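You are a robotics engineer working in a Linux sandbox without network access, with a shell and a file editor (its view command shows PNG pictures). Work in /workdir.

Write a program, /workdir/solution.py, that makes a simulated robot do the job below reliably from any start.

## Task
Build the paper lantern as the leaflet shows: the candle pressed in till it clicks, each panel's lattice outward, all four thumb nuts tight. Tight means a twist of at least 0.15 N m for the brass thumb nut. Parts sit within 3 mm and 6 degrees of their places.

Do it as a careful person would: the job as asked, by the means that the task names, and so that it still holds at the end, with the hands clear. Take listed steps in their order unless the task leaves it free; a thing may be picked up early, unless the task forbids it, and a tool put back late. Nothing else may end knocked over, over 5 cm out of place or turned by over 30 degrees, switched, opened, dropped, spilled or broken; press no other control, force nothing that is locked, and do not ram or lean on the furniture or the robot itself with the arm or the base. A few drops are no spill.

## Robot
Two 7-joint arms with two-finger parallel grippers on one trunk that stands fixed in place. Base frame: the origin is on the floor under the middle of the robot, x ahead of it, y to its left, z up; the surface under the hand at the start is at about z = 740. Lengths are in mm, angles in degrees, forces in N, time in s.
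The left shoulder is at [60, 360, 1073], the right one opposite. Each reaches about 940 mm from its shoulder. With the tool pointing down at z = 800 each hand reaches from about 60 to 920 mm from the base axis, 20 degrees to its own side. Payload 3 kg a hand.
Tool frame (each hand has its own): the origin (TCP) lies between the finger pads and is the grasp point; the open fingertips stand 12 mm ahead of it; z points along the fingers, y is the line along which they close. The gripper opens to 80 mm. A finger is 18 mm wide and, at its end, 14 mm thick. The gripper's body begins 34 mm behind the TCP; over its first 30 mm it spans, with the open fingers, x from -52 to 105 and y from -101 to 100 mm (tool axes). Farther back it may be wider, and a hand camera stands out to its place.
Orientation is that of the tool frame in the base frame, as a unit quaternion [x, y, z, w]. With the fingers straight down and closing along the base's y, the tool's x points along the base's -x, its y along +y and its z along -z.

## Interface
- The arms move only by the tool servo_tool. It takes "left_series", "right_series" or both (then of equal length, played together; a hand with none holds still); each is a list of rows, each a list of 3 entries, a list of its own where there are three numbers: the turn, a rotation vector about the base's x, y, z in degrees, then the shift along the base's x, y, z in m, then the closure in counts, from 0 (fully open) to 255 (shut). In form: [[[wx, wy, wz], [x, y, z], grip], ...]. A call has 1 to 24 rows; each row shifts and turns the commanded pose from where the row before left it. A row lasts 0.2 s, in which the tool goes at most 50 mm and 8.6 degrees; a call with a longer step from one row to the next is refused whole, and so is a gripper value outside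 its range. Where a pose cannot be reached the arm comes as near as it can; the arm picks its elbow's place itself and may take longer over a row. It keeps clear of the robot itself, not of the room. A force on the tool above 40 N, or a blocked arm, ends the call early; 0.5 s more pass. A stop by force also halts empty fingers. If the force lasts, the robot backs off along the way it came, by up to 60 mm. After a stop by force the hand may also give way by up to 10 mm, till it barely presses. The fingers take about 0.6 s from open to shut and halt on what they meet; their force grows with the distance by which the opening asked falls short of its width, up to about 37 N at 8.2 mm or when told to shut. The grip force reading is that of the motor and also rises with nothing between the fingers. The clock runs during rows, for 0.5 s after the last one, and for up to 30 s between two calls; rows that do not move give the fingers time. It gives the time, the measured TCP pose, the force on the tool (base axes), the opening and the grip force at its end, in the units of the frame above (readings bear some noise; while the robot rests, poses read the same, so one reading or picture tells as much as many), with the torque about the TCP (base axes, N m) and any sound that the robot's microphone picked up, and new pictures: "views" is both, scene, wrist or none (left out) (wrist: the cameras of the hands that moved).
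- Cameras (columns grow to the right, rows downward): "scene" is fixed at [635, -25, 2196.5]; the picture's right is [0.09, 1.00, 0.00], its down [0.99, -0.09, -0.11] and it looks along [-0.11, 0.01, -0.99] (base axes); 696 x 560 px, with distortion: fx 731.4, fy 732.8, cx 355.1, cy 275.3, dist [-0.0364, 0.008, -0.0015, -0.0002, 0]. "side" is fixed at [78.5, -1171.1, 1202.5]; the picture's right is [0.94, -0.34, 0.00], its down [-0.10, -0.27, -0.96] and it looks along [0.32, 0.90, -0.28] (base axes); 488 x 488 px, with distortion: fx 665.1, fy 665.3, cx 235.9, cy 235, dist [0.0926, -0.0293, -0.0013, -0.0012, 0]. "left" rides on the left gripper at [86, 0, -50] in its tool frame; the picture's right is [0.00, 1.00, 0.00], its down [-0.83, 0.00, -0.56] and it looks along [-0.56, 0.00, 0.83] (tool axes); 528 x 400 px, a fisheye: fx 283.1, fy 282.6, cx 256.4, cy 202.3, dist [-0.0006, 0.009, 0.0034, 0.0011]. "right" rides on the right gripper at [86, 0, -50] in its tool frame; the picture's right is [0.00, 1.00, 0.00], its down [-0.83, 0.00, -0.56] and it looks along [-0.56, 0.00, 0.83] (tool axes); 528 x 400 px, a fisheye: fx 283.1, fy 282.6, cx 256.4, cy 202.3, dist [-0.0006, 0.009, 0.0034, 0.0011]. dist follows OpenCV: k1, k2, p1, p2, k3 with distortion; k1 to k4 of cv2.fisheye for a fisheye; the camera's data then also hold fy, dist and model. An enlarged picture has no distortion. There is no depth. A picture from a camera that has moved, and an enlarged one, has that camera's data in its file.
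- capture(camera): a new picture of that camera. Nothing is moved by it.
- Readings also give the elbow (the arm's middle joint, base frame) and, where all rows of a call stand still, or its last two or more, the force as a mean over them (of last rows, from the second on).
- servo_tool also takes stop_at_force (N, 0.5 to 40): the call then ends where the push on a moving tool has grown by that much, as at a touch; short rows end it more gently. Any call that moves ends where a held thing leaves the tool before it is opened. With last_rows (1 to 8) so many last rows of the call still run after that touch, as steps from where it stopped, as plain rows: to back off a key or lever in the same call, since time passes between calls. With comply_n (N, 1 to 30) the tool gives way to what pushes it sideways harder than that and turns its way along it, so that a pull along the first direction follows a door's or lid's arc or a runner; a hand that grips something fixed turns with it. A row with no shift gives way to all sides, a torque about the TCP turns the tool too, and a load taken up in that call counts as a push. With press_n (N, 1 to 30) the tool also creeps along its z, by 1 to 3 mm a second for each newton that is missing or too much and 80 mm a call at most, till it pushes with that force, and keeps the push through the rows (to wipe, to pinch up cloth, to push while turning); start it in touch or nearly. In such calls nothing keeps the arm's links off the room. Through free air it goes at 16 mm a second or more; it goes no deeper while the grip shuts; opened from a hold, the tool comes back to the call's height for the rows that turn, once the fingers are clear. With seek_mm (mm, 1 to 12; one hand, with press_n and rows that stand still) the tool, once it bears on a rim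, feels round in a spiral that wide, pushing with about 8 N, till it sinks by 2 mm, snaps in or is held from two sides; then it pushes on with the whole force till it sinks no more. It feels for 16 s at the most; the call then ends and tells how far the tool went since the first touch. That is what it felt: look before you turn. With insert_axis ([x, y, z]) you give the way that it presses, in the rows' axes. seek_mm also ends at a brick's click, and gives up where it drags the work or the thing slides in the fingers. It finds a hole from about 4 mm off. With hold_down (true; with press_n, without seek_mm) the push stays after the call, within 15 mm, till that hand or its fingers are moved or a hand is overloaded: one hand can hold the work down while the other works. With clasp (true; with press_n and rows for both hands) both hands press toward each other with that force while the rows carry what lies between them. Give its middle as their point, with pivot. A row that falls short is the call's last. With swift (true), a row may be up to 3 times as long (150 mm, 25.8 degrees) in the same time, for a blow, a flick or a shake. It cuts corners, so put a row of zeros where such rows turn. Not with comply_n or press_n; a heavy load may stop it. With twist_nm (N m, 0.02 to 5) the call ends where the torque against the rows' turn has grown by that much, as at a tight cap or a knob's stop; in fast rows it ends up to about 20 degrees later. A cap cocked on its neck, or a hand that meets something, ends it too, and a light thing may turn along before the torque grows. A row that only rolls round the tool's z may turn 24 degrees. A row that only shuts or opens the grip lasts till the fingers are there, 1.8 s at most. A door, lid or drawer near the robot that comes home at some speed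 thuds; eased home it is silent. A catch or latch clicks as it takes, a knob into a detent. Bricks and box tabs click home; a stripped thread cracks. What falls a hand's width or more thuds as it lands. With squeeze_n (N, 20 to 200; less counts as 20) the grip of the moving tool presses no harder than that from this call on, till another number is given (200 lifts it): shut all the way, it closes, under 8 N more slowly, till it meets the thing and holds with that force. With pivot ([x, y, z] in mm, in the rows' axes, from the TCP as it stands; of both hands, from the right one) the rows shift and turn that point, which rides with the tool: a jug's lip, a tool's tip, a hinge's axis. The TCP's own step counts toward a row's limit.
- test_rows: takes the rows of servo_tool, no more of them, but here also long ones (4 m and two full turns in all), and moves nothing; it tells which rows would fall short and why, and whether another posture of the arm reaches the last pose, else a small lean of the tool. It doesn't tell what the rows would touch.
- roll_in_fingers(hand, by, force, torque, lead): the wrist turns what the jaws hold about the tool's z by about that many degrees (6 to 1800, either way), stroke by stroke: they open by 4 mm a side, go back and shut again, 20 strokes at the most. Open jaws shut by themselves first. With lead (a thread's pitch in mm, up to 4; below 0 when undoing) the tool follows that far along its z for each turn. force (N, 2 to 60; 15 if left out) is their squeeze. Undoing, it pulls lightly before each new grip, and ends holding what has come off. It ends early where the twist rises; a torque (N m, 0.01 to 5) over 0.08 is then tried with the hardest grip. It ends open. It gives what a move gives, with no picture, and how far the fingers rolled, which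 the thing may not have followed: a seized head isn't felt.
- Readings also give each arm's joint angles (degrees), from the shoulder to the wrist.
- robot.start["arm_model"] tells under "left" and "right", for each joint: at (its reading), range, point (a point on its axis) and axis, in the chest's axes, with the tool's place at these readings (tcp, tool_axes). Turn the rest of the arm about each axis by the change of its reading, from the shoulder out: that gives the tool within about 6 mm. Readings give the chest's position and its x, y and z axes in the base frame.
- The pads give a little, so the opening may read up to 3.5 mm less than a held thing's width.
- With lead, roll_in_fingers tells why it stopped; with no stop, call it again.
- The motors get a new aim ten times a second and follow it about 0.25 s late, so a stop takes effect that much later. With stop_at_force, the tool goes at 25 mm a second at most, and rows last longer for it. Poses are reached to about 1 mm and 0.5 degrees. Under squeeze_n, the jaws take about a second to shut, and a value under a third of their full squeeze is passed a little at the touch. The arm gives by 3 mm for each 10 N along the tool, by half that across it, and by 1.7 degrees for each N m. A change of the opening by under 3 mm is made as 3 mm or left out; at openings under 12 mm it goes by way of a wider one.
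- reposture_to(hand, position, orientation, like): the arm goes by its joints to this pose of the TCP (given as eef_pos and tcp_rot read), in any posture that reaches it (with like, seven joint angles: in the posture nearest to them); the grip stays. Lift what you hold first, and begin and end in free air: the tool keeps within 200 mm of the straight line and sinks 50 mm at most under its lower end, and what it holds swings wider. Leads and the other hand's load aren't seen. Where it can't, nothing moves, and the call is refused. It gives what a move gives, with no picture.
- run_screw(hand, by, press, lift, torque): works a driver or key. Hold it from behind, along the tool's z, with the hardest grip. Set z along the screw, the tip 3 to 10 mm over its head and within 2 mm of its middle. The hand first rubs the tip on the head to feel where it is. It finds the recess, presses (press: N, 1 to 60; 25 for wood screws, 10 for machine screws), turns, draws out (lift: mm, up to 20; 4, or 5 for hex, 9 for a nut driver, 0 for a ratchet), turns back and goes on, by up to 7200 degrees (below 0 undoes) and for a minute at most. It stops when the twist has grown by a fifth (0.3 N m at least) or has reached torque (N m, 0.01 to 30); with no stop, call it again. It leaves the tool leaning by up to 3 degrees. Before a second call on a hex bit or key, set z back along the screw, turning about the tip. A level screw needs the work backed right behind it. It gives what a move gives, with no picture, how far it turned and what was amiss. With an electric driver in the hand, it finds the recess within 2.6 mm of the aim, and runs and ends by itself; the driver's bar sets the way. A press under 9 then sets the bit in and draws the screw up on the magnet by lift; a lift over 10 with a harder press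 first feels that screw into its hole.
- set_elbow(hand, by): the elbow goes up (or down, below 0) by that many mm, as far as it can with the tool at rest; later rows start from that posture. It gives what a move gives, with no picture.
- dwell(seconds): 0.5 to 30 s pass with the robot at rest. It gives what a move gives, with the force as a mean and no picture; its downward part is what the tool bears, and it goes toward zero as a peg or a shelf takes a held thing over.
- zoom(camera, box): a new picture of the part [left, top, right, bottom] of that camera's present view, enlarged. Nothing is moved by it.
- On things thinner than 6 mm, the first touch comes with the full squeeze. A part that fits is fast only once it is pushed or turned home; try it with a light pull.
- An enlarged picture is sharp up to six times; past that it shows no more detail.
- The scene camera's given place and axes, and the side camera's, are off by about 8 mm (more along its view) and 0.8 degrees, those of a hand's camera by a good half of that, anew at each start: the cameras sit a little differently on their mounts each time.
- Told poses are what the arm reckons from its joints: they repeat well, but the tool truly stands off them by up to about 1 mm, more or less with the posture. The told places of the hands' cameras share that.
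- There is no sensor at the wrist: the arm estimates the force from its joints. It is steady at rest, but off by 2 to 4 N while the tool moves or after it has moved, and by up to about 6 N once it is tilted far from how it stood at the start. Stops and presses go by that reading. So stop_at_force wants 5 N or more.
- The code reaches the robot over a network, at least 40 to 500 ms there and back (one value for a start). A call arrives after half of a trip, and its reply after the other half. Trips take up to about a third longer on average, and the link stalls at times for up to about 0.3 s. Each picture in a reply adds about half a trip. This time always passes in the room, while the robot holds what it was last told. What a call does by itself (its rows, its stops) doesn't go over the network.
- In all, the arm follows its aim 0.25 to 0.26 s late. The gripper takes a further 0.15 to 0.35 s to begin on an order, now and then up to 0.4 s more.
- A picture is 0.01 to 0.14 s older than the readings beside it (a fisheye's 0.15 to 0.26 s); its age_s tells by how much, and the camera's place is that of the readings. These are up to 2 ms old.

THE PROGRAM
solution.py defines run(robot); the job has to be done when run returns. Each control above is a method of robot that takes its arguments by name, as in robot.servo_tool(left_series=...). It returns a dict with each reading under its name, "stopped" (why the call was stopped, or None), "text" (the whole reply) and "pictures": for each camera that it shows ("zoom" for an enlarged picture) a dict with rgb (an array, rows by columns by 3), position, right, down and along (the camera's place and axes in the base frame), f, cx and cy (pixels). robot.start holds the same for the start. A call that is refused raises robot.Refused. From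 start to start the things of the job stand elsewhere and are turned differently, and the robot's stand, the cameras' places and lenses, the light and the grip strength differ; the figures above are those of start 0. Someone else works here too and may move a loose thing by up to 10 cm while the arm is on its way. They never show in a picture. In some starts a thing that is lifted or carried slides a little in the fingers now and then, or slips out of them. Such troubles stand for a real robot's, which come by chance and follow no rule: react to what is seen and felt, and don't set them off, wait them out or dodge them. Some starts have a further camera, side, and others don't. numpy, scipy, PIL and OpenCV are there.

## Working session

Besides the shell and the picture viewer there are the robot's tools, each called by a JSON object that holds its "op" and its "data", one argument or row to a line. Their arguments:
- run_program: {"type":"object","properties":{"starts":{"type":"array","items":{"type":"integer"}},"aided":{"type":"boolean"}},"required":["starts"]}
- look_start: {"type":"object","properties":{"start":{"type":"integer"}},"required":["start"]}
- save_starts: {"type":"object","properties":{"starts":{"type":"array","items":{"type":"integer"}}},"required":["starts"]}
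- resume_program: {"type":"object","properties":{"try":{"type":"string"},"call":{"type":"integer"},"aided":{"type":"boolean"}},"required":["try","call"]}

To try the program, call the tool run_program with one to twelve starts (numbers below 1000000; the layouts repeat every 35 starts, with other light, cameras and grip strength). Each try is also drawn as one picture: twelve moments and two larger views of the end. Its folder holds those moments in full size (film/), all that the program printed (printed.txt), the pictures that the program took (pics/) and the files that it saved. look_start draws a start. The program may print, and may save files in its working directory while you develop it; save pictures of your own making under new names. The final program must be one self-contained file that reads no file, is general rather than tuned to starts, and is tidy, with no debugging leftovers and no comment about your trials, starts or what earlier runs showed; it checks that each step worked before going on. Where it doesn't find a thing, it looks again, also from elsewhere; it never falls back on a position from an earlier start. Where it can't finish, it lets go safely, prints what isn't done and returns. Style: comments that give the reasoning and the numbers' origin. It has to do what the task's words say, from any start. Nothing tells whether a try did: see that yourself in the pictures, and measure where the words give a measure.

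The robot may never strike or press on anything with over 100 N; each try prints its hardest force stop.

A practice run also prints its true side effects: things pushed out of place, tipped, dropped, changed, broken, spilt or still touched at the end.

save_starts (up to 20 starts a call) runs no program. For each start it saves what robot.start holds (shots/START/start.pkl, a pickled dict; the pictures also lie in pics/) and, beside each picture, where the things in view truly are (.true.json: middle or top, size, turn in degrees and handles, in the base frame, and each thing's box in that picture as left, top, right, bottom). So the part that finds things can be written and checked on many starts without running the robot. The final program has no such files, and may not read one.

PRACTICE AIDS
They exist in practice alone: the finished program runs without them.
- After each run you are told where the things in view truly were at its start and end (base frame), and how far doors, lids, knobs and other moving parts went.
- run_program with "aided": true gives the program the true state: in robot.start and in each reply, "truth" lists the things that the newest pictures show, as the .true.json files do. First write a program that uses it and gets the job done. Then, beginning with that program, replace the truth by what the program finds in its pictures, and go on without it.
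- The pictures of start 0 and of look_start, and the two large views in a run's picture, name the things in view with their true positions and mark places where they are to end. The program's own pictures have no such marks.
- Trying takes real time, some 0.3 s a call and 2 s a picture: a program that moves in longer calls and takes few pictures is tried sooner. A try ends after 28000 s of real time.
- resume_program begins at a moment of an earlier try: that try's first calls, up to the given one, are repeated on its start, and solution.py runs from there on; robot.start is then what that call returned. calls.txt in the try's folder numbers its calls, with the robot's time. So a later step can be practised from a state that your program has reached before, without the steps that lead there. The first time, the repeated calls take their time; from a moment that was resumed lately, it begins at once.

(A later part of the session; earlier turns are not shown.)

{"op": "run_program", "data": {
  "starts": [74,75,76,77,78,79,80,81,82,83,84,85]
}}

```text
start 74: the program ran to its end; ended at 2234 s after 695 calls; force stops 0; side effects: none; picture: runs/044_start74/film.png
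truly, at the start (base frame, mm): lantern base middle [557.0, -55.0, 760.0], turned -169.0 degrees; lantern post middle [727.0, -161.0, 835.0], turned -13.0 degrees; paper panel middle [694.0, 126.0, 812.0], turned -83.0 degrees; lantern post middle [713.0, -219.0, 835.0], turned -103.0 degrees; paper panel middle [737.0, 131.0, 812.0], turned -83.0 degrees; lantern post middle [771.0, -233.0, 835.0], turned 77.0 degrees; paper panel middle [773.0, 136.0, 812.0], turned -83.0 degrees; lantern post middle [785.0, -175.0, 835.0], turned 167.0 degrees; paper panel middle [817.0, 142.0, 812.0], turned -83.0 degrees; lantern top frame middle [661.0, 407.0, 747.0], turned 66.0 degrees; candle middle [569.0, -352.0, 758.0], turned 116.0 degrees; brass thumb nut middle [634.0, -365.0, 748.0], turned -44.0 degrees; brass thumb nut middle [613.0, -255.0, 748.0], turned 126.0 degrees; brass thumb nut middle [436.0, -101.0, 748.0], turned -139.0 degrees; brass thumb nut middle [691.0, -368.0, 748.0], turned -20.0 degrees; post stand middle [749.0, -197.0, 754.0], turned -103.0 degrees
truly, at the end (base frame, mm): lantern base middle [499.0, 72.0, 760.0], turned 147.0 degrees; lantern post middle [417.0, 54.0, 837.0], turned -37.0 degrees; paper panel middle [467.0, 21.0, 834.0], turned -32.0 degrees; lantern post middle [481.0, 155.0, 837.0], turned -126.0 degrees; paper panel middle [550.0, 39.0, 834.0], turned 58.0 degrees; lantern post middle [518.0, -11.0, 837.0], turned 53.0 degrees; paper panel middle [532.0, 122.0, 834.0], turned 148.0 degrees; lantern post middle [582.0, 90.0, 837.0], turned 143.0 degrees; paper panel middle [449.0, 104.0, 834.0], turned -122.0 degrees; lantern top frame middle [499.0, 72.0, 907.0], turned 58.0 degrees; candle middle [499.0, 72.0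, 800.0], turned 162.0 degrees; brass thumb nut middle [417.0, 54.0, 922.0], turned 24.0 degrees; brass thumb nut middle [582.0, 90.0, 922.0], turned -177.0 degrees; brass thumb nut middle [518.0, -11.0, 922.0], turned 162.0 degrees; brass thumb nut middle [481.0, 155.0, 922.0], turned 44.0 degrees
Setback: the right arm fell short of its goal
The lantern is built.
real 3237s cpu 80s sim 2234s calls 695

start 75: the program ran to its end; ended at 1936 s after 637 calls; force stops 0; side effects: none; picture: runs/044_start75/film.png
truly, at the start (base frame, mm): lantern base middle [723.0, -10.0, 760.0], turned -176.0 degrees; lantern post middle [728.0, -172.0, 835.0], turned 11.0 degrees; paper panel middle [646.0, 167.0, 812.0], turned -88.0 degrees; lantern post middle [740.0, -231.0, 835.0], turned -79.0 degrees; paper panel middle [690.0, 169.0, 812.0], turned -88.0 degrees; lantern post middle [799.0, -219.0, 835.0], turned 101.0 degrees; paper panel middle [726.0, 170.0, 812.0], turned -88.0 degrees; lantern post middle [787.0, -160.0, 835.0], turned -169.0 degrees; paper panel middle [770.0, 172.0, 812.0], turned -88.0 degrees; lantern top frame middle [830.0, 364.0, 747.0], turned 85.0 degrees; candle middle [582.0, -377.0, 758.0], turned 77.0 degrees; brass thumb nut middle [838.0, 24.0, 748.0], turned 150.0 degrees; brass thumb nut middle [804.0, -365.0, 748.0], turned -28.0 degrees; brass thumb nut middle [891.0, -297.0, 748.0], turned -92.0 degrees; brass thumb nut middle [584.0, -216.0, 748.0], turned 148.0 degrees; post stand middle [764.0, -195.0, 754.0], turned -79.0 degrees
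truly, at the end (base frame, mm): lantern base middle [487.0, -55.0, 760.0], turned -136.0 degrees; lantern post middle [485.0, -139.0, 837.0], turned 40.0 degrees; paper panel middle [446.0, -11.0, 834.0], turned -136.0 degrees; lantern post middle [402.0, -53.0, 837.0], turned -49.0 degrees; paper panel middle [528.0, -98.0, 834.0], turned 44.0 degrees; lantern post middle [572.0, -56.0, 837.0], turned 130.0 degrees; paper panel middle [530.0, -13.0, 835.0], turned 134.0 degrees; lantern post middle [489.0, 30.0, 837.0], turned -140.0 degrees; paper panel middle [443.0, -96.0, 835.0], turned -46.0 degrees; lantern top frame middle [487.0, -53.0, 907.0], turned 44.0 degrees; candle middle [487.0, -55.0, 800.0], turned 149.0 degrees; brass thumb nut middle [485.0, -139.0, 923.0], turned 66.0 degrees; brass thumb nut middle [402.0, -52.0, 923.0], turned -14.0 degrees; brass thumb nut middle [572.0, -56.0, 923.0], turned -70.0 degrees; brass thumb nut middle [489.0, 30.0, 922.0], turned 174.0 degrees
The lantern is built.
real 2973s cpu 98s sim 1936s calls 637

start 76: the program ran to its end; ended at 2013 s after 731 calls; force stops 0; side effects: none; picture: runs/044_start76/film.png
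truly, at the start (base frame, mm): lantern base middle [441.0, -12.0, 760.0], turned 9.0 degrees; lantern post middle [718.0, -28.0, 835.0], turned -7.0 degrees; paper panel middle [618.0, 194.0, 812.0], turned -86.0 degrees; lantern post middle [711.0, -87.0, 835.0], turned -97.0 degrees; paper panel middle [662.0, 197.0, 812.0], turned -86.0 degrees; lantern post middle [771.0, -94.0, 835.0], turned 83.0 degrees; paper panel middle [697.0, 199.0, 812.0], turned -86.0 degrees; lantern post middle [778.0, -34.0, 835.0], turned 173.0 degrees; paper panel middle [742.0, 202.0, 812.0], turned -86.0 degrees; lantern top frame middle [681.0, 456.0, 747.0], turned -142.0 degrees; candle middle [723.0, -322.0, 758.0], turned 91.0 degrees; brass thumb nut middle [674.0, -297.0, 748.0], turned 89.0 degrees; brass thumb nut middle [725.0, -205.0, 748.0], turned -104.0 degrees; brass thumb nut middle [563.0, -332.0, 748.0], turned 74.0 degrees; brass thumb nut middle [662.0, -217.0, 748.0], turned 62.0 degrees; post stand middle [744.0, -61.0, 754.0], turned -97.0 degrees
truly, at the end (base frame, mm): lantern base middle [440.0, -12.0, 760.0], turned 44.0 degrees; lantern post middle [355.0, -11.0, 837.0], turned -49.0 degrees; paper panel middle [397.0, -54.0, 834.0], turned -45.0 degrees; lantern post middle [439.0, -96.0, 837.0], turned 40.0 degrees; paper panel middle [482.0, -55.0, 834.0], turned 45.0 degrees; lantern post middle [441.0, 73.0, 837.0], turned -140.0 degrees; paper panel middle [483.0, 30.0, 834.0], turned 135.0 degrees; lantern post middle [525.0, -13.0, 837.0], turned 130.0 degrees; paper panel middle [398.0, 31.0, 834.0], turned -135.0 degrees; lantern top frame middle [440.0, -11.0, 907.0], turned 135.0 degrees; candle middle [440.0, -12.0, 800.0],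 turned -120.0 degrees; brass thumb nut middle [441.0, 73.0, 922.0], turned 107.0 degrees; brass thumb nut middle [439.0, -96.0, 922.0], turned -78.0 degrees; brass thumb nut middle [355.0, -11.0, 922.0], turned 99.0 degrees; brass thumb nut middle [525.0, -13.0, 922.0], turned 88.0 degrees
Setback: the post did not lie in the fingers as it should
Setback: the panel doesn't go into its place
Setback: the right arm fell short while it lined up
The lantern is built.
real 2793s cpu 101s sim 2012s calls 731

start 77: the program ran to its end; ended at 1629 s after 651 calls; force stops 0; side effects: none; picture: runs/044_start77/film.png
truly, at the start (base frame, mm): lantern base middle [556.0, 25.0, 760.0], turned 178.0 degrees; lantern post middle [749.0, -110.0, 835.0], turned 25.0 degrees; paper panel middle [583.0, 290.0, 812.0], turned -115.0 degrees; lantern post middle [774.0, -164.0, 835.0], turned -65.0 degrees; paper panel middle [623.0, 271.0, 812.0], turned -115.0 degrees; lantern post middle [828.0, -139.0, 835.0], turned 115.0 degrees; paper panel middle [656.0, 256.0, 812.0], turned -115.0 degrees; lantern post middle [803.0, -85.0, 835.0], turned -155.0 degrees; paper panel middle [696.0, 237.0, 812.0], turned -115.0 degrees; lantern top frame middle [607.0, 487.0, 747.0], turned -6.0 degrees; candle middle [435.0, -145.0, 758.0], turned -175.0 degrees; brass thumb nut middle [557.0, -295.0, 748.0], turned 19.0 degrees; brass thumb nut middle [649.0, -284.0, 748.0], turned -71.0 degrees; brass thumb nut middle [592.0, -118.0, 748.0], turned 68.0 degrees; brass thumb nut middle [836.0, -341.0, 748.0], turned 68.0 degrees; panel stand middle [639.0, 263.0, 753.0], turned -115.0 degrees
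truly, at the end (base frame, mm): lantern base middle [510.0, 43.0, 760.0], turned 145.0 degrees; lantern post middle [525.0, -40.0, 837.0], turned 51.0 degrees; paper panel middle [476.0, -6.0, 834.0], turned -34.0 degrees; lantern post middle [427.0, 28.0, 837.0], turned -39.0 degrees; paper panel middle [545.0, 92.0, 834.0], turned 145.0 degrees; lantern post middle [594.0, 58.0, 837.0], turned 146.0 degrees; paper panel middle [560.0, 9.0, 834.0], turned 55.0 degrees; lantern post middle [495.0, 127.0, 837.0], turned -129.0 degrees; paper panel middle [461.0, 78.0, 834.0], turned -124.0 degrees; lantern top frame middle [510.0, 43.0, 907.0], turned -35.0 degrees; candle middle [510.0, 43.0, 800.0], turned -110.0 degrees; brass thumb nut middle [510.0, 96.0, 782.0], turned 68.0 degrees; brass thumb nut middle [495.0, 127.0, 922.0], turned -2.0 degrees; brass thumb nut middle [525.0, -40.0, 922.0], turned 9.0 degrees; brass thumb nut middle [427.0, 28.0, 922.0], turned 122.0 degrees
Setback: the views don't tell which way round the panel is
Setback: the views don't tell which way round the panel is
Setback: the nut has left its stud
Setback: no grip takes the nut to its place
Setback: no grip takes the nut to its place
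Setback: no grip takes the nut to its place
Setback: no grip takes the nut to its place
Setback: no grip takes the nut to its place
Setback: no grip takes the nut to its place
Setback: no grip takes the nut to its place
Setback: no grip takes the nut to its place
Setback: no grip takes the nut to its place
Setback: no grip takes the nut to its place
Setback: no grip takes the nut to its place
Setback: no grip takes the nut to its place
Setback: no grip takes the nut to its place
Setback: no grip takes the nut to its place
Setback: no grip takes the nut to its place
Setback: no grip takes the nut to its place
Setback: no grip takes the nut to its place
Setback: no grip takes the nut to its place
Giving up: a step failed again and again
Not done, left to fit: 1 of 4 thumb nuts
real 2346s cpu 194s sim 1629s calls 651

start 78: the program ran to its end; ended at 1815 s after 652 calls; force stops 0; side effects: none; picture: runs/044_start78/film.png
truly, at the start (base frame, mm): lantern base middle [752.0, 146.0, 760.0], turned -164.0 degrees; lantern post middle [675.0, 9.0, 835.0], turned -8.0 degrees; paper panel middle [630.0, 356.0, 812.0], turned -99.0 degrees; lantern post middle [666.0, -50.0, 835.0], turned -98.0 degrees; paper panel middle [674.0, 349.0, 812.0], turned -99.0 degrees; lantern post middle [726.0, -59.0, 835.0], turned 82.0 degrees; paper panel middle [709.0, 343.0, 812.0], turned -99.0 degrees; lantern post middle [734.0, 1.0, 835.0], turned 172.0 degrees; paper panel middle [753.0, 336.0, 812.0], turned -99.0 degrees; lantern top frame middle [702.0, 559.0, 747.0], turned -85.0 degrees; candle middle [583.0, 2.0, 758.0], turned -18.0 degrees; brass thumb nut middle [747.0, -308.0, 748.0], turned -178.0 degrees; brass thumb nut middle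 [609.0, -255.0, 748.0], turned 33.0 degrees; brass thumb nut middle [802.0, -76.0, 748.0], turned -132.0 degrees; brass thumb nut middle [829.0, -144.0, 748.0], turned 159.0 degrees; panel stand middle [691.0, 346.0, 753.0], turned -99.0 degrees
truly, at the end (base frame, mm): lantern base middle [443.0, 150.0, 760.0], turned 150.0 degrees; lantern post middle [361.0, 128.0, 837.0], turned -34.0 degrees; paper panel middle [391.0, 180.0, 834.0], turned -119.0 degrees; lantern post middle [421.0, 231.0, 837.0], turned -124.0 degrees; paper panel middle [473.0, 201.0, 834.0], turned 150.0 degrees; lantern post middle [465.0, 68.0, 837.0], turned 56.0 degrees; paper panel middle [495.0, 120.0, 834.0], turned 61.0 degrees; lantern post middle [525.0, 171.0, 837.0], turned 146.0 degrees; paper panel middle [413.0, 97.0, 834.0], turned -29.0 degrees; lantern top frame middle [442.0, 149.0, 907.0], turned -121.0 degrees; candle middle [443.0, 150.0, 800.0], turned -15.0 degrees; brass thumb nut middle [421.0, 231.0, 923.0], turned -106.0 degrees; brass thumb nut middle [361.0, 128.0, 923.0], turned 97.0 degrees; brass thumb nut middle [465.0, 68.0, 922.0], turned 171.0 degrees; brass thumb nut middle [525.0, 171.0, 922.0], turned -144.0 degrees
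The lantern is built.
real 2551s cpu 79s sim 1815s calls 652

start 79: the program ran to its end; ended at 2240 s after 828 calls; force stops 0; side effects: none; picture: runs/044_start79/film.png
truly, at the start (base frame, mm): lantern base middle [636.0, 112.0, 760.0], turned -85.0 degrees; lantern post middle [673.0, -68.0, 835.0], turned -22.0 degrees; paper panel middle [553.0, 282.0, 812.0], turned -78.0 degrees; lantern post middle [651.0, -123.0, 835.0], turned -112.0 degrees; paper panel middle [597.0, 291.0, 812.0], turned -78.0 degrees; lantern post middle [706.0, -146.0, 835.0], turned 68.0 degrees; paper panel middle [632.0, 298.0, 812.0], turned -78.0 degrees; lantern post middle [729.0, -90.0, 835.0], turned 158.0 degrees; paper panel middle [675.0, 307.0, 812.0], turned -78.0 degrees; lantern top frame middle [522.0, 535.0, 747.0], turned 13.0 degrees; candle middle [530.0, -149.0, 758.0], turned 158.0 degrees; brass thumb nut middle [802.0, -212.0, 748.0], turned 109.0 degrees; brass thumb nut middle [571.0, -270.0, 748.0], turned 101.0 degrees; brass thumb nut middle [882.0, -149.0, 748.0], turned 68.0 degrees; brass thumb nut middle [774.0, 98.0, 748.0], turned 152.0 degrees; panel stand middle [614.0, 295.0, 753.0], turned -78.0 degrees
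truly, at the end (base frame, mm): lantern base middle [563.0, -180.0, 777.0], turned -180.0 degrees; lantern post middle [423.0, -37.0, 753.0], turned -135.0 degrees; paper panel middle [484.0, -34.0, 753.0], turned -174.0 degrees; lantern post middle [543.0, -26.0, 753.0], turned -175.0 degrees; paper panel middle [734.0, -409.0, 742.0], turned 77.0 degrees; lantern post middle [426.0, -41.0, 874.0], turned 6.0 degrees; paper panel middle [806.0, -316.0, 745.0], turned -123.0 degrees; lantern post middle [977.0, -52.0, 753.0], turned 76.0 degrees; paper panel middle [423.0, -41.0, 813.0], turned -84.0 degrees; lantern top frame middle [477.0, 36.0, 815.0], turned -85.0 degrees; candle middle [556.0, -182.0, 815.0], turned -158.0 degrees; brass thumb nut middle [415.0, 48.0, 757.0], turned 180.0 degrees; brass thumb nut middle [535.0, 59.0, 756.0], turned 178.0 degrees; brass thumb nut middle [885.0, -151.0, 748.0], turned 54.0 degrees; brass thumb nut middle [418.0, 44.0, 877.0], turned 12.0 degrees
Setback: the nut is not seen in its place
Setback: the base is not where it was
Setback: the nut has slipped from the fingers
Setback: the left arm can't rise
Setback: the left arm can't rise
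Setback: the left arm can't rise
Setback: the left arm can't rise
Setback: the left arm can't rise
Setback: the left arm can't rise
Giving up: the nut that has fallen is not to be seen
Not done, left to fit: 2 of 4 thumb nuts
real 3066s cpu 234s sim 2240s calls 828

start 80: the program ran to its end; ended at 1091 s after 542 calls; force stops 0; side effects: none; picture: runs/044_start80/film.png
truly, at the start (base frame, mm): lantern base middle [728.0, 43.0, 760.0], turned 178.0 degrees; lantern post middle [660.0, -104.0, 835.0], turned 10.0 degrees; paper panel middle [548.0, 252.0, 812.0], turned -107.0 degrees; lantern post middle [670.0, -163.0, 835.0], turned -80.0 degrees; paper panel middle [591.0, 238.0, 812.0], turned -107.0 degrees; lantern post middle [729.0, -153.0, 835.0], turned 100.0 degrees; paper panel middle [625.0, 228.0, 812.0], turned -107.0 degrees; lantern post middle [719.0, -94.0, 835.0], turned -170.0 degrees; paper panel middle [667.0, 214.0, 812.0], turned -107.0 degrees; lantern top frame middle [589.0, 454.0, 747.0], turned -22.0 degrees; candle middle [568.0, 74.0, 758.0], turned 0.0 degrees; brass thumb nut middle [680.0, -392.0, 748.0], turned 91.0 degrees; brass thumb nut middle [764.0, -264.0, 748.0], turned -169.0 degrees; brass thumb nut middle [617.0, -295.0, 748.0], turned -143.0 degrees; brass thumb nut middle [501.0, -203.0, 748.0], turned -19.0 degrees; panel stand middle [608.0, 233.0, 753.0], turned -107.0 degrees
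truly, at the end (base frame, mm): lantern base middle [451.0, -26.0, 760.0], turned 136.0 degrees; lantern post middle [452.0, -111.0, 837.0], turned 45.0 degrees; paper panel middle [409.0, 16.0, 834.0], turned -134.0 degrees; lantern post middle [366.0, -27.0, 837.0], turned -48.0 degrees; paper panel middle [493.0, 17.0, 834.0], turned 135.0 degrees; lantern post middle [536.0, -25.0, 837.0], turned 136.0 degrees; paper panel middle [494.0, -68.0, 834.0], turned 45.0 degrees; lantern post middle [450.0, 59.0, 837.0], turned -134.0 degrees; paper panel middle [409.0, -70.0, 834.0], turned -45.0 degrees; lantern top frame middle [451.0, -27.0, 907.0], turned -44.0 degrees; candle middle [451.0, -26.0, 800.0], turned 55.0 degrees; brass thumb nut middle [366.0, -27.0, 926.0], turned 165.0 degrees; brass thumb nut middle [764.0, -264.0, 748.0], turned -169.0 degrees; brass thumb nut middle [617.0, -295.0, 748.0], turned -143.0 degrees; brass thumb nut middle [501.0, -203.0, 748.0], turned -19.0 degrees; post stand middle [694.0, -128.0, 754.0], turned -80.0 degrees
Setback: the nut doesn't get tight
Setback: the right arm fell short of its goal
Setback: the right arm fell short of its goal
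Setback: the right arm fell short of its goal
Setback: the right arm fell short of its goal
Setback: the right arm fell short of its goal
Setback: the right arm fell short of its goal
Setback: the right arm fell short of its goal
Setback: the right arm fell short of its goal
Setback: the right arm fell short of its goal
Setback: the right arm fell short of its goal
Setback: the right arm fell short of its goal
Setback: the right arm fell short of its goal
Setback: the right arm fell short of its goal
Setback: the right arm fell short of its goal
Setback: the right arm fell short of its goal
Setback: the right arm fell short of its goal
Setback: the right arm fell short of its goal
Setback: the right arm fell short of its goal
Setback: the right arm fell short of its goal
Setback: the right arm fell short of its goal
Setback: the right arm fell short of its goal
Giving up: a step failed again and again
Setback: the right arm fell short of its goal
Not done, left to fit: 4 of 4 thumb nuts
real 1515s cpu 94s sim 1091s calls 542

start 81: the program ran to its end; ended at 2706 s after 1131 calls; force stops 1, the hardest at 40 N; side effects: none; picture: runs/044_start81/film.png
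truly, at the start (base frame, mm): lantern base middle [438.0, -72.0, 760.0], turned 158.0 degrees; lantern post middle [734.0, -108.0, 835.0], turned -19.0 degrees; paper panel middle [625.0, 178.0, 812.0], turned -125.0 degrees; lantern post middle [715.0, -164.0, 835.0], turned -109.0 degrees; paper panel middle [661.0, 152.0, 812.0], turned -125.0 degrees; lantern post middle [771.0, -184.0, 835.0], turned 71.0 degrees; paper panel middle [691.0, 132.0, 812.0], turned -125.0 degrees; lantern post middle [791.0, -127.0, 835.0], turned 161.0 degrees; paper panel middle [727.0, 107.0, 812.0], turned -125.0 degrees; lantern top frame middle [452.0, 293.0, 747.0], turned -6.0 degrees; candle middle [521.0, -373.0, 758.0], turned 168.0 degrees; brass thumb nut middle [602.0, -293.0, 748.0], turned 172.0 degrees; brass thumb nut middle [612.0, -168.0, 748.0], turned 141.0 degrees; brass thumb nut middle [589.0, -369.0, 748.0], turned 152.0 degrees; brass thumb nut middle [822.0, -296.0, 748.0], turned 120.0 degrees; panel stand middle [676.0, 142.0, 753.0], turned -125.0 degrees
truly, at the end (base frame, mm): lantern base middle [441.0, -71.0, 760.0], turned 130.0 degrees; lantern post middle [357.0, -63.0, 837.0], turned -54.0 degrees; paper panel middle [403.0, -25.0, 834.0], turned -140.0 degrees; lantern post middle [433.0, -155.0, 837.0], turned 36.0 degrees; paper panel middle [487.0, -33.0, 834.0], turned 131.0 degrees; lantern post middle [449.0, 13.0, 837.0], turned -144.0 degrees; paper panel middle [479.0, -117.0, 834.0], turned 40.0 degrees; lantern post middle [525.0, -79.0, 837.0], turned 126.0 degrees; paper panel middle [395.0, -109.0, 834.0], turned -50.0 degrees; lantern top frame middle [441.0, -71.0, 907.0], turned -50.0 degrees; candle middle [441.0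, -71.0, 800.0], turned -168.0 degrees; brass thumb nut middle [449.0, 13.0, 922.0], turned -137.0 degrees; brass thumb nut middle [433.0, -155.0, 922.0], turned 80.0 degrees; brass thumb nut middle [357.0, -63.0, 922.0], turned -156.0 degrees; brass thumb nut middle [525.0, -79.0, 922.0], turned 175.0 degrees
Setback: the candle has been moved
Setback: the candle doesn't go into its place
Setback: the candle has slipped from the fingers
Setback: the candle doesn't go into its place
Setback: the post did not lie in the fingers as it should
Setback: the nut doesn't get tight
Setback: the right arm was stopped on its way: stopped in row 5 (right hand): the held thing left the tool; the commanded pose is now the measured one
The lantern is built.
real 3799s cpu 156s sim 2706s calls 1131

start 82: the program ran to its end; ended at 551 s after 284 calls; force stops 0; side effects: none; picture: runs/044_start82/film.png
truly, at the start (base frame, mm): lantern base middle [672.0, -75.0, 760.0], turned -93.0 degrees; lantern post middle [725.0, -248.0, 835.0], turned -3.0 degrees; paper panel middle [554.0, 132.0, 812.0], turned -109.0 degrees; lantern post middle [722.0, -308.0, 835.0], turned -93.0 degrees; paper panel middle [596.0, 117.0, 812.0], turned -109.0 degrees; lantern post middle [782.0, -311.0, 835.0], turned 87.0 degrees; paper panel middle [629.0, 106.0, 812.0], turned -109.0 degrees; lantern post middle [784.0, -251.0, 835.0], turned 177.0 degrees; paper panel middle [671.0, 91.0, 812.0], turned -109.0 degrees; lantern top frame middle [550.0, 327.0, 747.0], turned 36.0 degrees; candle middle [714.0, -381.0, 758.0], turned 174.0 degrees; brass thumb nut middle [638.0, -381.0, 748.0], turned -136.0 degrees; brass thumb nut middle [683.0, -443.0, 748.0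], turned 80.0 degrees; brass thumb nut middle [594.0, -221.0, 748.0], turned -92.0 degrees; brass thumb nut middle [544.0, -268.0, 748.0], turned 6.0 degrees; panel stand middle [612.0, 112.0, 753.0], turned -109.0 degrees
truly, at the end (base frame, mm): lantern base middle [454.0, -100.0, 760.0], turned -50.0 degrees; lantern post middle [448.0, -185.0, 837.0], turned 41.0 degrees; paper panel middle [554.0, 132.0, 812.0], turned -109.0 degrees; lantern post middle [370.0, -93.0, 837.0], turned -50.0 degrees; paper panel middle [596.0, 117.0, 812.0], turned -109.0 degrees; lantern post middle [524.0, -297.0, 750.0], turned 99.0 degrees; paper panel middle [629.0, 106.0, 812.0], turned -109.0 degrees; lantern post middle [461.0, -15.0, 837.0], turned -139.0 degrees; paper panel middle [671.0, 91.0, 812.0], turned -109.0 degrees; lantern top frame middle [550.0, 327.0, 747.0], turned 36.0 degrees; candle middle [454.0, -100.0, 800.0], turned -137.0 degrees; brass thumb nut middle [638.0, -381.0, 748.0], turned -136.0 degrees; brass thumb nut middle [683.0, -443.0, 748.0], turned 80.0 degrees; brass thumb nut middle [594.0, -221.0, 748.0], turned -92.0 degrees; brass thumb nut middle [544.0, -268.0, 748.0], turned 6.0 degrees
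Setback: the base is not to be seen
Setback: the post has slipped from the fingers
Setback: no grip takes the post to its place
Setback: no grip takes the post to its place
Setback: no grip takes the post to its place
Setback: no grip takes the post to its place
Setback: no grip takes the post to its place
Setback: no grip takes the post to its place
Setback: no grip takes the post to its place
Setback: no grip takes the post to its place
Setback: no grip takes the post to its place
Setback: no grip takes the post to its place
Setback: no grip takes the post to its place
Setback: no grip takes the post to its place
Setback: no grip takes the post to its place
Setback: no grip takes the post to its place
Setback: no grip takes the post to its place
Setback: no grip takes the post to its place
Setback: no grip takes the post to its place
Setback: no grip takes the post to its place
Giving up: a step failed again and again
Not done, left to fit: 1 of 4 posts, 4 of 4 panels, 1 of 1 top frame, 4 of 4 thumb nuts
real 619s cpu 107s sim 551s calls 284

start 83: the program ran to its end; ended at 2542 s after 993 calls; force stops 1, the hardest at 40 N; side effects: none; picture: runs/044_start83/film.png
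truly, at the start (base frame, mm): lantern base middle [570.0, -122.0, 760.0], turned -5.0 degrees; lantern post middle [687.0, -270.0, 835.0], turned 3.0 degrees; paper panel middle [561.0, 64.0, 812.0], turned -81.0 degrees; lantern post middle [690.0, -330.0, 835.0], turned -87.0 degrees; paper panel middle [605.0, 71.0, 812.0], turned -81.0 degrees; lantern post middle [750.0, -327.0, 835.0], turned 93.0 degrees; paper panel middle [640.0, 77.0, 812.0], turned -81.0 degrees; lantern post middle [747.0, -267.0, 835.0], turned -177.0 degrees; paper panel middle [684.0, 84.0, 812.0], turned -81.0 degrees; lantern top frame middle [615.0, 252.0, 747.0], turned 90.0 degrees; candle middle [769.0, -407.0, 758.0], turned 99.0 degrees; brass thumb nut middle [697.0, -199.0, 748.0], turned 13.0 degrees; brass thumb nut middle [839.0, -220.0, 748.0], turned 75.0 degrees; brass thumb nut middle [596.0, -264.0, 748.0], turned 123.0 degrees; brass thumb nut middle [612.0, -553.0, 748.0], turned -5.0 degrees; panel stand middle [623.0, 74.0, 753.0], turned -81.0 degrees
truly, at the end (base frame, mm): lantern base middle [447.0, -151.0, 760.0], turned 35.0 degrees; lantern post middle [433.0, -234.0, 837.0], turned 32.0 degrees; paper panel middle [398.0, -185.0, 834.0], turned -54.0 degrees; lantern post middle [363.0, -136.0, 837.0], turned -54.0 degrees; paper panel middle [496.0, -116.0, 834.0], turned 126.0 degrees; lantern post middle [531.0, -165.0, 837.0], turned 121.0 degrees; paper panel middle [482.0, -200.0, 834.0], turned 36.0 degrees; lantern post middle [462.0, -67.0, 837.0], turned -149.0 degrees; paper panel middle [412.0, -101.0, 834.0], turned -145.0 degrees; lantern top frame middle [447.0, -151.0, 907.0], turned 35.0 degrees; candle middle [447.0, -151.0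, 800.0], turned -132.0 degrees; brass thumb nut middle [462.0, -67.0, 922.0], turned 34.0 degrees; brass thumb nut middle [531.0, -165.0, 923.0], turned 47.0 degrees; brass thumb nut middle [546.0, -494.0, 752.0], turned 74.0 degrees; brass thumb nut middle [433.0, -234.0, 923.0], turned 8.0 degrees
Setback: the post did not lie in the fingers as it should
Setback: the nut has slipped from the fingers
Setback: the nut has slipped from the fingers
Setback: the nut doesn't go into its place
Giving up: a step failed again and again
Not done, left to fit: 1 of 4 thumb nuts
real 3074s cpu 145s sim 2542s calls 993

start 84: the program ran to its end; ended at 2059 s after 759 calls; force stops 0; side effects: none; picture: runs/044_start84/film.png
truly, at the start (base frame, mm): lantern base middle [741.0, 58.0, 760.0], turned 0.0 degrees; lantern post middle [720.0, -110.0, 835.0], turned 0.0 degrees; paper panel middle [712.0, 220.0, 812.0], turned -86.0 degrees; lantern post middle [720.0, -170.0, 835.0], turned -90.0 degrees; paper panel middle [756.0, 223.0, 812.0], turned -86.0 degrees; lantern post middle [780.0, -170.0, 835.0], turned 90.0 degrees; paper panel middle [792.0, 225.0, 812.0], turned -86.0 degrees; lantern post middle [780.0, -110.0, 835.0], turned 180.0 degrees; paper panel middle [836.0, 229.0, 812.0], turned -86.0 degrees; lantern top frame middle [785.0, 412.0, 747.0], turned 115.0 degrees; candle middle [651.0, -112.0, 758.0], turned 109.0 degrees; brass thumb nut middle [634.0, -391.0, 748.0], turned 33.0 degrees; brass thumb nut middle [821.0, -254.0, 748.0], turned -126.0 degrees; brass thumb nut middle [623.0, -42.0, 748.0], turned -173.0 degrees; brass thumb nut middle [863.0, -98.0, 748.0], turned 20.0 degrees; post stand middle [750.0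, -140.0, 754.0], turned -90.0 degrees
truly, at the end (base frame, mm): lantern base middle [506.0, 98.0, 760.0], turned -31.0 degrees; lantern post middle [527.0, 16.0, 837.0], turned 55.0 degrees; paper panel middle [476.0, 47.0, 834.0], turned -30.0 degrees; lantern post middle [425.0, 78.0, 837.0], turned -35.0 degrees; paper panel middle [558.0, 67.0, 834.0], turned 60.0 degrees; lantern post middle [589.0, 119.0, 837.0], turned 145.0 degrees; paper panel middle [537.0, 150.0, 834.0], turned 150.0 degrees; lantern post middle [485.0, 181.0, 837.0], turned -124.0 degrees; paper panel middle [455.0, 129.0, 834.0], turned -120.0 degrees; lantern top frame middle [507.0, 99.0, 907.0], turned 59.0 degrees; candle middle [506.0, 98.0, 800.0], turned 132.0 degrees; brass thumb nut middle [485.0, 181.0, 922.0], turned 85.0 degrees; brass thumb nut middle [527.0, 16.0, 922.0], turned -180.0 degrees; brass thumb nut middle [589.0, 119.0, 922.0], turned 121.0 degrees; brass thumb nut middle [425.0, 78.0, 922.0], turned -138.0 degrees
Setback: the right arm was stopped on its way: stopped in row 5 (right hand): the held thing left the tool; the commanded pose is now the measured one
Setback: the candle has slipped from the fingers
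Setback: the nut has slipped from the fingers
The lantern is built.
real 2742s cpu 145s sim 2059s calls 759

start 85: the program ran to its end; ended at 792 s after 421 calls; force stops 0; side effects: none; picture: runs/044_start85/film.png
truly, at the start (base frame, mm): lantern base middle [630.0, -56.0, 760.0], turned -94.0 degrees; lantern post middle [673.0, -208.0, 835.0], turned 23.0 degrees; paper panel middle [528.0, 132.0, 812.0], turned -79.0 degrees; lantern post middle [697.0, -263.0, 835.0], turned -67.0 degrees; paper panel middle [572.0, 140.0, 812.0], turned -79.0 degrees; lantern post middle [752.0, -239.0, 835.0], turned 113.0 degrees; paper panel middle [607.0, 147.0, 812.0], turned -79.0 degrees; lantern post middle [728.0, -184.0, 835.0], turned -157.0 degrees; paper panel middle [650.0, 155.0, 812.0], turned -79.0 degrees; lantern top frame middle [531.0, 372.0, 747.0], turned 45.0 degrees; candle middle [507.0, -396.0, 758.0], turned -2.0 degrees; brass thumb nut middle [756.0, -362.0, 748.0], turned 130.0 degrees; brass thumb nut middle [863.0, -410.0, 748.0], turned 8.0 degrees; brass thumb nut middle [588.0, -187.0, 748.0], turned 122.0 degrees; brass thumb nut middle [539.0, -313.0, 748.0], turned -91.0 degrees; panel stand middle [589.0, 143.0, 753.0], turned -79.0 degrees
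truly, at the end (base frame, mm): lantern base middle [430.0, -95.0, 760.0], turned -51.0 degrees; lantern post middle [421.0, -180.0, 837.0], turned 39.0 degrees; paper panel middle [522.0, -7.0, 760.0], turned 13.0 degrees; lantern post middle [345.0, -87.0, 837.0], turned -51.0 degrees; paper panel middle [383.0, -134.0, 834.0], turned -51.0 degrees; lantern post middle [514.0, -103.0, 837.0], turned 129.0 degrees; paper panel middle [476.0, -56.0, 843.0], turned 129.0 degrees; lantern post middle [438.0, -10.0, 837.0], turned -141.0 degrees; paper panel middle [391.0, -49.0, 834.0], turned -141.0 degrees; lantern top frame middle [531.0, 372.0, 747.0], turned 45.0 degrees; candle middle [430.0, -95.0, 800.0], turned 170.0 degrees; brass thumb nut middle [756.0, -362.0, 748.0], turned 130.0 degrees; brass thumb nut middle [863.0, -410.0, 748.0], turned 8.0 degrees; brass thumb nut middle [588.0, -187.0, 748.0], turned 122.0 degrees; brass thumb nut middle [539.0, -313.0, 748.0], turned -91.0 degrees
Setback: the base has slipped from the fingers
Setback: the candle did not lie in the fingers as it should
Setback: the post did not lie in the fingers as it should
Setback: the panel has slipped from the fingers
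Setback: no grip takes the panel to its place
Setback: no grip takes the panel to its place
Setback: no grip takes the panel to its place
Setback: no grip takes the panel to its place
Setback: no grip takes the panel to its place
Setback: no grip takes the panel to its place
Setback: no grip takes the panel to its place
Setback: no grip takes the panel to its place
Setback: no grip takes the panel to its place
Setback: no grip takes the panel to its place
Setback: no grip takes the panel to its place
Setback: no grip takes the panel to its place
Setback: no grip takes the panel to its place
Setback: no grip takes the panel to its place
Setback: no grip takes the panel to its place
Setback: no grip takes the panel to its place
Setback: no grip takes the panel to its place
Setback: no grip takes the panel to its place
Giving up: a step failed again and again
Not done, left to fit: 1 of 4 panels, 1 of 1 top frame, 4 of 4 thumb nuts
real 866s cpu 86s sim 792s calls 421
```

```bash
cd /workdir; n=$(grep -n "> fit_nut" runs/044_start79/log.txt | sed -n 2p | cut -d: -f1); sed -n "$n,+125p" runs/044_start79/log.txt | cut -c1-215
```

```text
 472   1058 > fit_nut 
 474   1070   reposture right (400.0 -560.0 1120.0|180.0 0.0 180.0) => None
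 475   1070   plan     => left nut(772.3 95.8 740.0|-7.0 0.0 0.0) grip(0.0 0.0 18.5|165.0 0.0 180.0)c0.1 seat(387.4 34.5 914.0|-38.1 0.0 0.0)
 478   1076   fit 1 nut:1.00 | nut(0.9 2.1 -0.3|-4.7 0.0 0.0) 
 480   1086   plan     => right nut(800.2 -213.2 740.0|8.0 0.0 0.0) grip(0.0 0.0 18.5|-165.0 0.0 -180.0)c0.1 seat(387.4 34.5 914.0|81.9 0.0 0.0)
 483   1092   fit 1 nut:1.00 | nut(-0.0 -0.5 -0.8|7.8 0.0 0.0) 
 484   1092   plan     => right nut(800.2 -213.7 740.0|15.8 0.0 0.0) grip(0.0 0.0 18.5|-150.0 0.0 -180.0)c0.1 seat(387.4 34.5 914.0|81.9 0.0 0.0)
 487   1101   fit 1 nut:1.00 | nut(0.7 0.1 -0.5|-3.6 0.0 0.0) 
 487   1101   > grasp  right nut(800.9 -213.4 740.0|12.2 0.0 0.0) grip(0.0 0.0 18.5|-150.0 0.0 -180.0)c0.1
 488   1102     steer 1 miss [-0.54 -0.26 -0.19] lag [ 0.32 -0.65  0.31] q7 -22.1 -31 stretch 673
 490   1106     shut 23.0 36.0
 490   1106   grasp => [0. 0. 1.]
 492   1107   fit 1 nut:1.00 | nut(1.7 0.9 -0.9|0.0 0.0 0.0) 
 492   1107   gauge_load  right nut(801.8 -212.2 763.1|12.4 -0.1 0.1) => 1.00
 492   1107   > put  right nut(801.8 -212.2 763.1|12.4 -0.1 0.1) seat(387.4 34.5 914.0|81.9 0.0 0.0)
 492   1107     > lower  right nut(801.8 -212.2 763.1|12.4 -0.1 0.1) seat(387.4 34.5 914.0|81.9 0.0 0.0) 0 0 False
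 497   1119       fit 2 nut:0.91 base:0.57 post:0.97 post:0.97 frame:0.82 | base(0.4 -1.4 -0.6|-0.8 0.0 0.0) post(0.1 -0.6 -0.6|-0.7 -0.2 0.0) frame(-0.4 0.4 -0.6|-0.2 0.0 0.0) nut(0.1 0.1 -0.2|0.0 0.0 -0.0) 
 497   1119       fit 2 stud:0.94 | stud(0.2 -1.2 0.0|-0.0 0.0 0.0) 
 497   1119       line_up  right nut(387.0 34.4 928.5|81.8 0.2 0.1) seat(386.8 34.2 914.0|81.2 0.0 0.0) => True True
 499   1122       steer 2 miss [-0.26  0.01 -0.7 ] lag [-0.32  0.11  0.07] q7 -56.2 -61 stretch 431
 500   1123       touch stopped in row 6 (  F [2.9, -0.3, 1.2] T [0.17, 0.24, 0.22] o 22.6
 500   1123       sink_to right (387.3 32.2 928.7|-68.8 0.0 180.0) 6 => 9.80
 500   1123     lower => True
 500   1123   > tighten  right nut(386.8 34.2 914.0|81.2 0.0 0.0)
 501   1174     roll None 720.0 6 [387.3, 34.4, 936.7] F [2.2, -0.5, 0.1] T [-0.01, 0.19, 0.15] None
 502   1174     fit 1 nut:0.91 | nut(-0.0 -0.2 -2.2|-0.0 0.0 0.0) 
 503   1175     steer 1 miss [-0.29  0.16 -0.3 ] lag [ 0.55  0.2  -0.08] q7 -56.7 -61 stretch 429
 504   1227     roll None 720.0 6 [387.2, 33.7, 928.1] F [3.2, -1.3, 0.0] T [0.24, 0.31, 0.21] None
 505   1227     fit 1 nut:0.76 | nut(0.9 -0.3 -1.7|-0.0 0.0 0.0) 
 508   1230     steer 3 miss [ 0.28 -0.44 -0.6 ] lag [-0.34 -0.   -0.9 ] q7 -57.2 -61 stretch 428
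 509   1283     roll None 720.0 6 [387.8, 33.2, 927.8] F [3.4, -0.4, -0.2] T [0.05, 0.43, 0.08] None
 510   1283     fit 1 nut:0.86 | nut(0.1 -0.0 -1.6|-0.0 0.0 0.0) 
 511   1284     steer 1 miss [-0.32  0.06 -0.3 ] lag [ 0.19  0.31 -0.2 ] q7 -57.9 -61 stretch 429
 512   1342     roll None 720.0 6 [387.2, 34.3, 929.2] F [2.9, -1.3, 0.4] T [0.16, 0.49, 0.15] None
 513   1342     fit 1 nut:0.92 | nut(-0.6 0.0 -0.7|-0.0 0.0 0.0) 
 515   1344     steer 2 miss [-0.5   0.26 -0.3 ] lag [ 0.02 -0.12 -0.31] q7 -57.6 -61 stretch 428
 522   1351     shut 23.0 35.4
 532   1359     twist  right => 0.16
 532   1359   > finish  right nut(386.8 33.6 913.3|-38.8 0.0 0.0) seat(386.8 34.2 914.0|81.2 0.0 0.0)
 532   1359     > release  right nut(386.8 33.6 913.3|-38.8 0.0 0.0) seat(386.8 34.2 914.0|81.2 0.0 0.0)
 535   1362     fit 1 nut:1.00 frame:0.85 | base(0.1 -0.5 -1.0|-0.1 0.0 0.0) nut(-0.5 -0.1 -1.0|-0.1 0.0 0.0) 
 535   1362 joints [ 23  -1  27 131   1  50 -26] [-21 -30  -8 141  -5  69 -26]
 535   1362 > fit_nut 
 537   1368   plan     => left nut(773.5 97.8 740.0|-11.7 0.0 0.0) grip(0.0 0.0 18.5|180.0 0.0 180.0)c0.1 seat(479.9 -41.5 914.0|-38.9 0.0 0.0)
 540   1374   fit 1 nut:1.00 | nut(-0.0 -0.3 -0.2|0.1 0.0 0.0) 
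 540   1374   > grasp  left nut(773.4 97.4 740.0|-11.5 0.0 0.0) grip(0.0 0.0 18.5|180.0 0.0 180.0)c0.1
 541   1376     steer 1 miss [0.11 0.53 0.41] lag [0.28 1.34 0.54] q7 14.7 9 stretch 677
 543   1379     shut 22.6 36.3
 543   1379   grasp => [0. 0. 1.]
 545   1380   fit 1 nut:0.93 | nut(1.1 0.1 -0.3|0.0 0.0 0.0) 
 545   1380   gauge_load  left nut(774.0 98.5 765.5|-11.5 0.3 0.7) => 0.93
 545   1380   > put  left nut(774.0 98.5 765.5|-11.5 0.3 0.7) seat(479.9 -41.5 914.0|-38.9 0.0 0.0)
 545   1380     > lower  left nut(774.0 98.5 765.5|-11.5 0.3 0.7) seat(479.9 -41.5 914.0|-38.9 0.0 0.0) 0 0 False
 550   1392       fit 2 nut:0.89 post:0.85 frame:0.82 | base(-0.8 1.9 1.3|0.2 0.0 0.0) post(2.2 0.5 1.3|-0.5 0.1 0.1) frame(-1.3 2.3 1.3|0.2 0.0 0.0) nut(-0.0 0.0 0.0|-0.0 0.0 0.0) 
 550   1392       fit 2 stud:0.89 | stud(-0.2 -0.9 0.0|0.0 0.0 0.0) 
 550   1392       line_up  left nut(480.5 -42.2 929.5|-38.6 0.1 0.6) seat(480.8 -39.5 914.0|-38.7 0.0 0.0) => True True
 556   1398       steer 6 miss [ 0.48  0.57 -0.34] lag [0.43 1.82 0.5 ] q7 12.5 5 stretch 498
 557   1400       touch stopped in row 7 (  F [0.2, 0.5, -0.3] T [-0.27, 0.13, 0.08] o 22.6
 557   1400       sink_to left (480.5 -39.2 927.7|141.3 0.0 180.0) 6 => 10.24
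 557   1400     lower => True
 557   1400   > tighten  left nut(480.8 -39.5 914.0|-38.7 0.0 0.0)
 558   1442     roll None 720.0 5 [479.1, -39.6, 935.6] F [0.1, 0.2, -0.7] T [0.0, 0.12, -0.03] None
 559   1442     fit 1 nut:0.91 | nut(1.0 -0.3 -1.2|-0.0 0.0 0.0) 
 562   1448     steer 3 miss [0.27 0.25 0.5 ] lag [ 1.28 -2.14 -1.83] q7 -208.7 5 stretch 499
 563   1508     roll None 720.0 6 [482.0, -39.9, 927.5] F [0.5, -0.3, 0.0] T [0.21, 0.12, -0.22] None
 564   1508     fit 1 nut:0.84 | nut(0.3 -0.6 -0.9|-0.0 0.0 0.0) 
 566   1512     steer 2 miss [ 0.38 -0.23 -0.2 ] lag [ 0.27 -0.36 -1.22] q7 18.5 5 stretch 498
 567   1555     roll None 720.0 5 [480.9, -39.2, 927.8] F [0.8, 2.1, -0.5] T [-0.22, 0.14, 0.05] None
 568   1555     fit 1 nut:0.89 | nut(-0.5 0.7 -1.3|-0.0 0.0 0.0) 
 571   1560     steer 3 miss [-0.34  0.13 -0.1 ] lag [ 0.73 -0.7   1.08] q7 -208.6 5 stretch 499
 572   1623     roll None 521.0 7 [482.0, -40.0, 929.8] F [0.6, -0.1, 0.6] T [-0.09, 0.21, -0.05] None
 573   1623     fit 1 nut:1.00 | nut(0.0 -0.7 -0.4|-0.0 0.0 0.0) 
 575   1626     steer 2 miss [ 0.23  0.09 -0.1 ] lag [1.44 0.05 0.46] q7 -208.6 5 stretch 498
 582   1633     shut 22.6 36.0
 592   1642     twist  left => 0.06
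 593   1677     roll the twist at the wrist rose to the torque asked for 175.0 4 [474.9, -41.2, 931.7] F [0.4, -0.1, 1.0] T [0.01, 0.2, 0.21] None
 594   1677     fit 1 nut:0.32 | nut(-1.8 -5.6 -5.8|-0.0 0.0 0.0) f594_19
 597   1683     steer 3 miss [-0.37  0.09 -0.3 ] lag [ 1.95  3.13 -1.68] q7 38.8 5 stretch 497
 604   1690     shut 23.0 36.2
 614   1699     twist  left => 0.16
 614   1699   > finish  left nut(480.8 -40.7 914.0|-38.7 0.0 0.0) seat(480.8 -39.5 914.0|-38.7 0.0 0.0)
 614   1699     > release  left nut(480.8 -40.7 914.0|-38.7 0.0 0.0) seat(480.8 -39.5 914.0|-38.7 0.0 0.0)
 617   1702     fit 1 nut:0.17 frame:0.12 | base(-4.0 1.4 -0.0|-0.4 0.0 0.0) nut(-4.3 1.1 -0.0|-0.4 0.0 0.0) f617_20
 619   1703     fit 1 nut:0.13 frame:0.13 | base(-2.2 -5.6 0.0|1.8 0.0 0.0) nut(-0.4 -3.5 0.0|1.8 0.0 0.0) f619_21
 621   1707     fit 1 nut:0.10 frame:0.16 | base(0.1 -0.0 0.0|-2.8 0.0 0.0) nut(-2.9 -2.6 0.0|-2.8 0.0 0.0) f621_22
 621   1707     !! finish the nut is not seen in its place
 623   1717 reposture left (400.0 560.0 1120.0|180.0 0.0 180.0) => None
 623   1717 > look_for  nut(480.8 -39.5 0.0|0.0 0.0 0.0)
 629   1728   fit 3 nut:0.64 base:0.86 post:0.69 post:0.53 post:0.74 panel:0.07 frame:0.73 candle:0.14 nut:0.49 nut:0.62 | base(8.7 -4.9 -0.3|2.9 0.0 0.0) nut(12.2 -2.5 -0.3|2.9 0.0 0.0) f629_23
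 629   1728   hunt   nut(487.7 -46.4 912.1|-163.5 -11.1 -19.5) (0.0 0.0 0.0|0.0 0.0 0.0)  True => 2.60
 629   1728   hunt   nut(488.0 -49.7 929.9|64.2 -4.4 175.4) (0.0 0.0 0.0|0.0 0.0 180.0)  True => 2.60
 629   1728   hunt   nut(498.3 -47.4 918.4|140.2 59.1 -51.9) (0.0 0.0 0.0|0.0 90.0 0.0)  True => 2.62
 629   1728   > identify  nut(498.3 -47.4 918.4|140.2 59.1 -51.9)
 635   1742     hunt   nut(500.5 -39.8 740.0|-137.9 0.0 0.0) (0.0 0.0 0.0|0.0 0.0 0.0)  False => 0.02
 635   1742     fit 3 nut:0.50 | nut(-2.0 -1.6 0.0|0.6 0.0 0.0) f635_24
 635   1742     hunt   nut(501.1 -38.5 757.0|6.0 0.0 180.0) (0.0 0.0 0.0|0.0 0.0 180.0)  False => 0.02
 635   1742     fit 3 nut:0.26 | nut(4.6 -6.8 -0.0|-0.3 0.0 0.0) f635_25
 635   1742     hunt   nut(507.0 -34.5 752.1|-149.1 90.0 0.0) (0.0 0.0 0.0|0.0 90.0 0.0)  False => 0.02
 635   1742     fit 3 nut:0.43 | nut(0.0 0.6 -1.1|-0.0 0.0 4.3) f635_26
 635   1742     hunt   nut(487.4 -47.7 911.4|-162.8 -9.8 -6.4) (0.0 0.0 0.0|0.0 0.0 0.0)  True => 2.63
 635   1742     fit 3 nut:0.77 | nut(1.0 0.6 1.3|2.4 8.3 1.8) 
 635   1742     hunt   nut(486.5 -50.8 930.1|58.1 -9.2 174.9) (0.0 0.0 0.0|0.0 0.0 180.0)  True => 2.59
 635   1742     fit 3 nut:0.39 | nut(1.3 0.7 -2.5|-1.2 -3.9 7.2) f635_27
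 635   1742     hunt   nut(497.3 -46.3 919.5|179.5 66.6 -24.2) (0.0 0.0 0.0|0.0 90.0 0.0)  True => 2.60
 635   1742     fit 3 nut:0.66 | nut(1.0 -1.2 1.9|0.7 -9.8 0.0) f635_28
 635   1742   identify => True
 635   1742 look_for => True
 635   1742 joints [  16   -7   21  126    3   60 -130] [-26 -29  -4 140  -2  68 -29]
 635   1742 > fit_nut 
 636   1742   plan     => right nut(486.9 -48.7 912.7|-161.4 -1.3 -5.0) grip(0.0 0.0 18.5|60.0 0.0 180.0)c0.1 seat(555.9 54.2 914.0|-158.7 0.0 0.0)
 639   1753   fit 1 nut:0.98 | nut(-0.7 -0.2 -0.3|-0.8 1.4 0.6) 
 639   1753   > grasp  right nut(487.5 -48.2 912.4|-162.3 0.1 -4.4) grip(0.0 0.0 18.5|60.0 0.0 180.0)c0.1
 640   1755     steer 1 miss [ 0.09 -0.04 -1.32] lag [ 0.44  1.84 -1.18] q7 -44.8 -42 stretch 445
 642   1758     shut 23.4 36.3
 642   1758   grasp => [0. 0. 1.]
 644   1760   fit 1 nut:0.58 | nut(-1.6 -2.4 -1.2|0.0 0.0 0.0) f644_29
 644   1760   fit 1 nut:0.57 | nut(-5.8 -7.2 -5.5|0.0 0.0 0.0) f644_30
 644   1760   gauge_load  right nut(487.6 -45.5 935.9|-162.4 0.5 -4.2) => 0.58
 644   1760   > put  right nut(487.6 -45.5 935.9|-162.4 0.5 -4.2) seat(555.9 54.2 914.0|-158.7 0.0 0.0)
 644   1760     > lower  right nut(487.6 -45.5 935.9|-162.4 0.5 -4.2) seat(555.9 54.2 914.0|-158.7 0.0 0.0) 0 0 False
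 647   1768       STOP None heard thud, thud, thud
 647   1768       reposture right (400.0 -560.0 1128.0|180.0 0.0 180.0) => None
 652   1780       fit 2 nut:0.12 base:0.07 post:0.03 post:0.06 frame:0.06 | base(1.4 0.3 2.6|-0.5 0.0 0.0) post(-2.3 0.1 2.6|-0.5 -0.8 0.6) frame(0.4 -1.0 2.6|-0.3 0.0 0.0) nut(-0.7 -1.9 1.5|0.0 0.0 0.0) f652_31
 652   1780       line_up  right nut(554.8 53.8 929.8|-158.3 0.3 -0.1) seat(555.9 54.2 914.0|-158.7 0.0 0.0) => False False
 653   1782       > find_again  right base(471.5 44.9 740.0|-38.7 0.0 0.0)
 659   1793         !! find_again the base is not where it was
```

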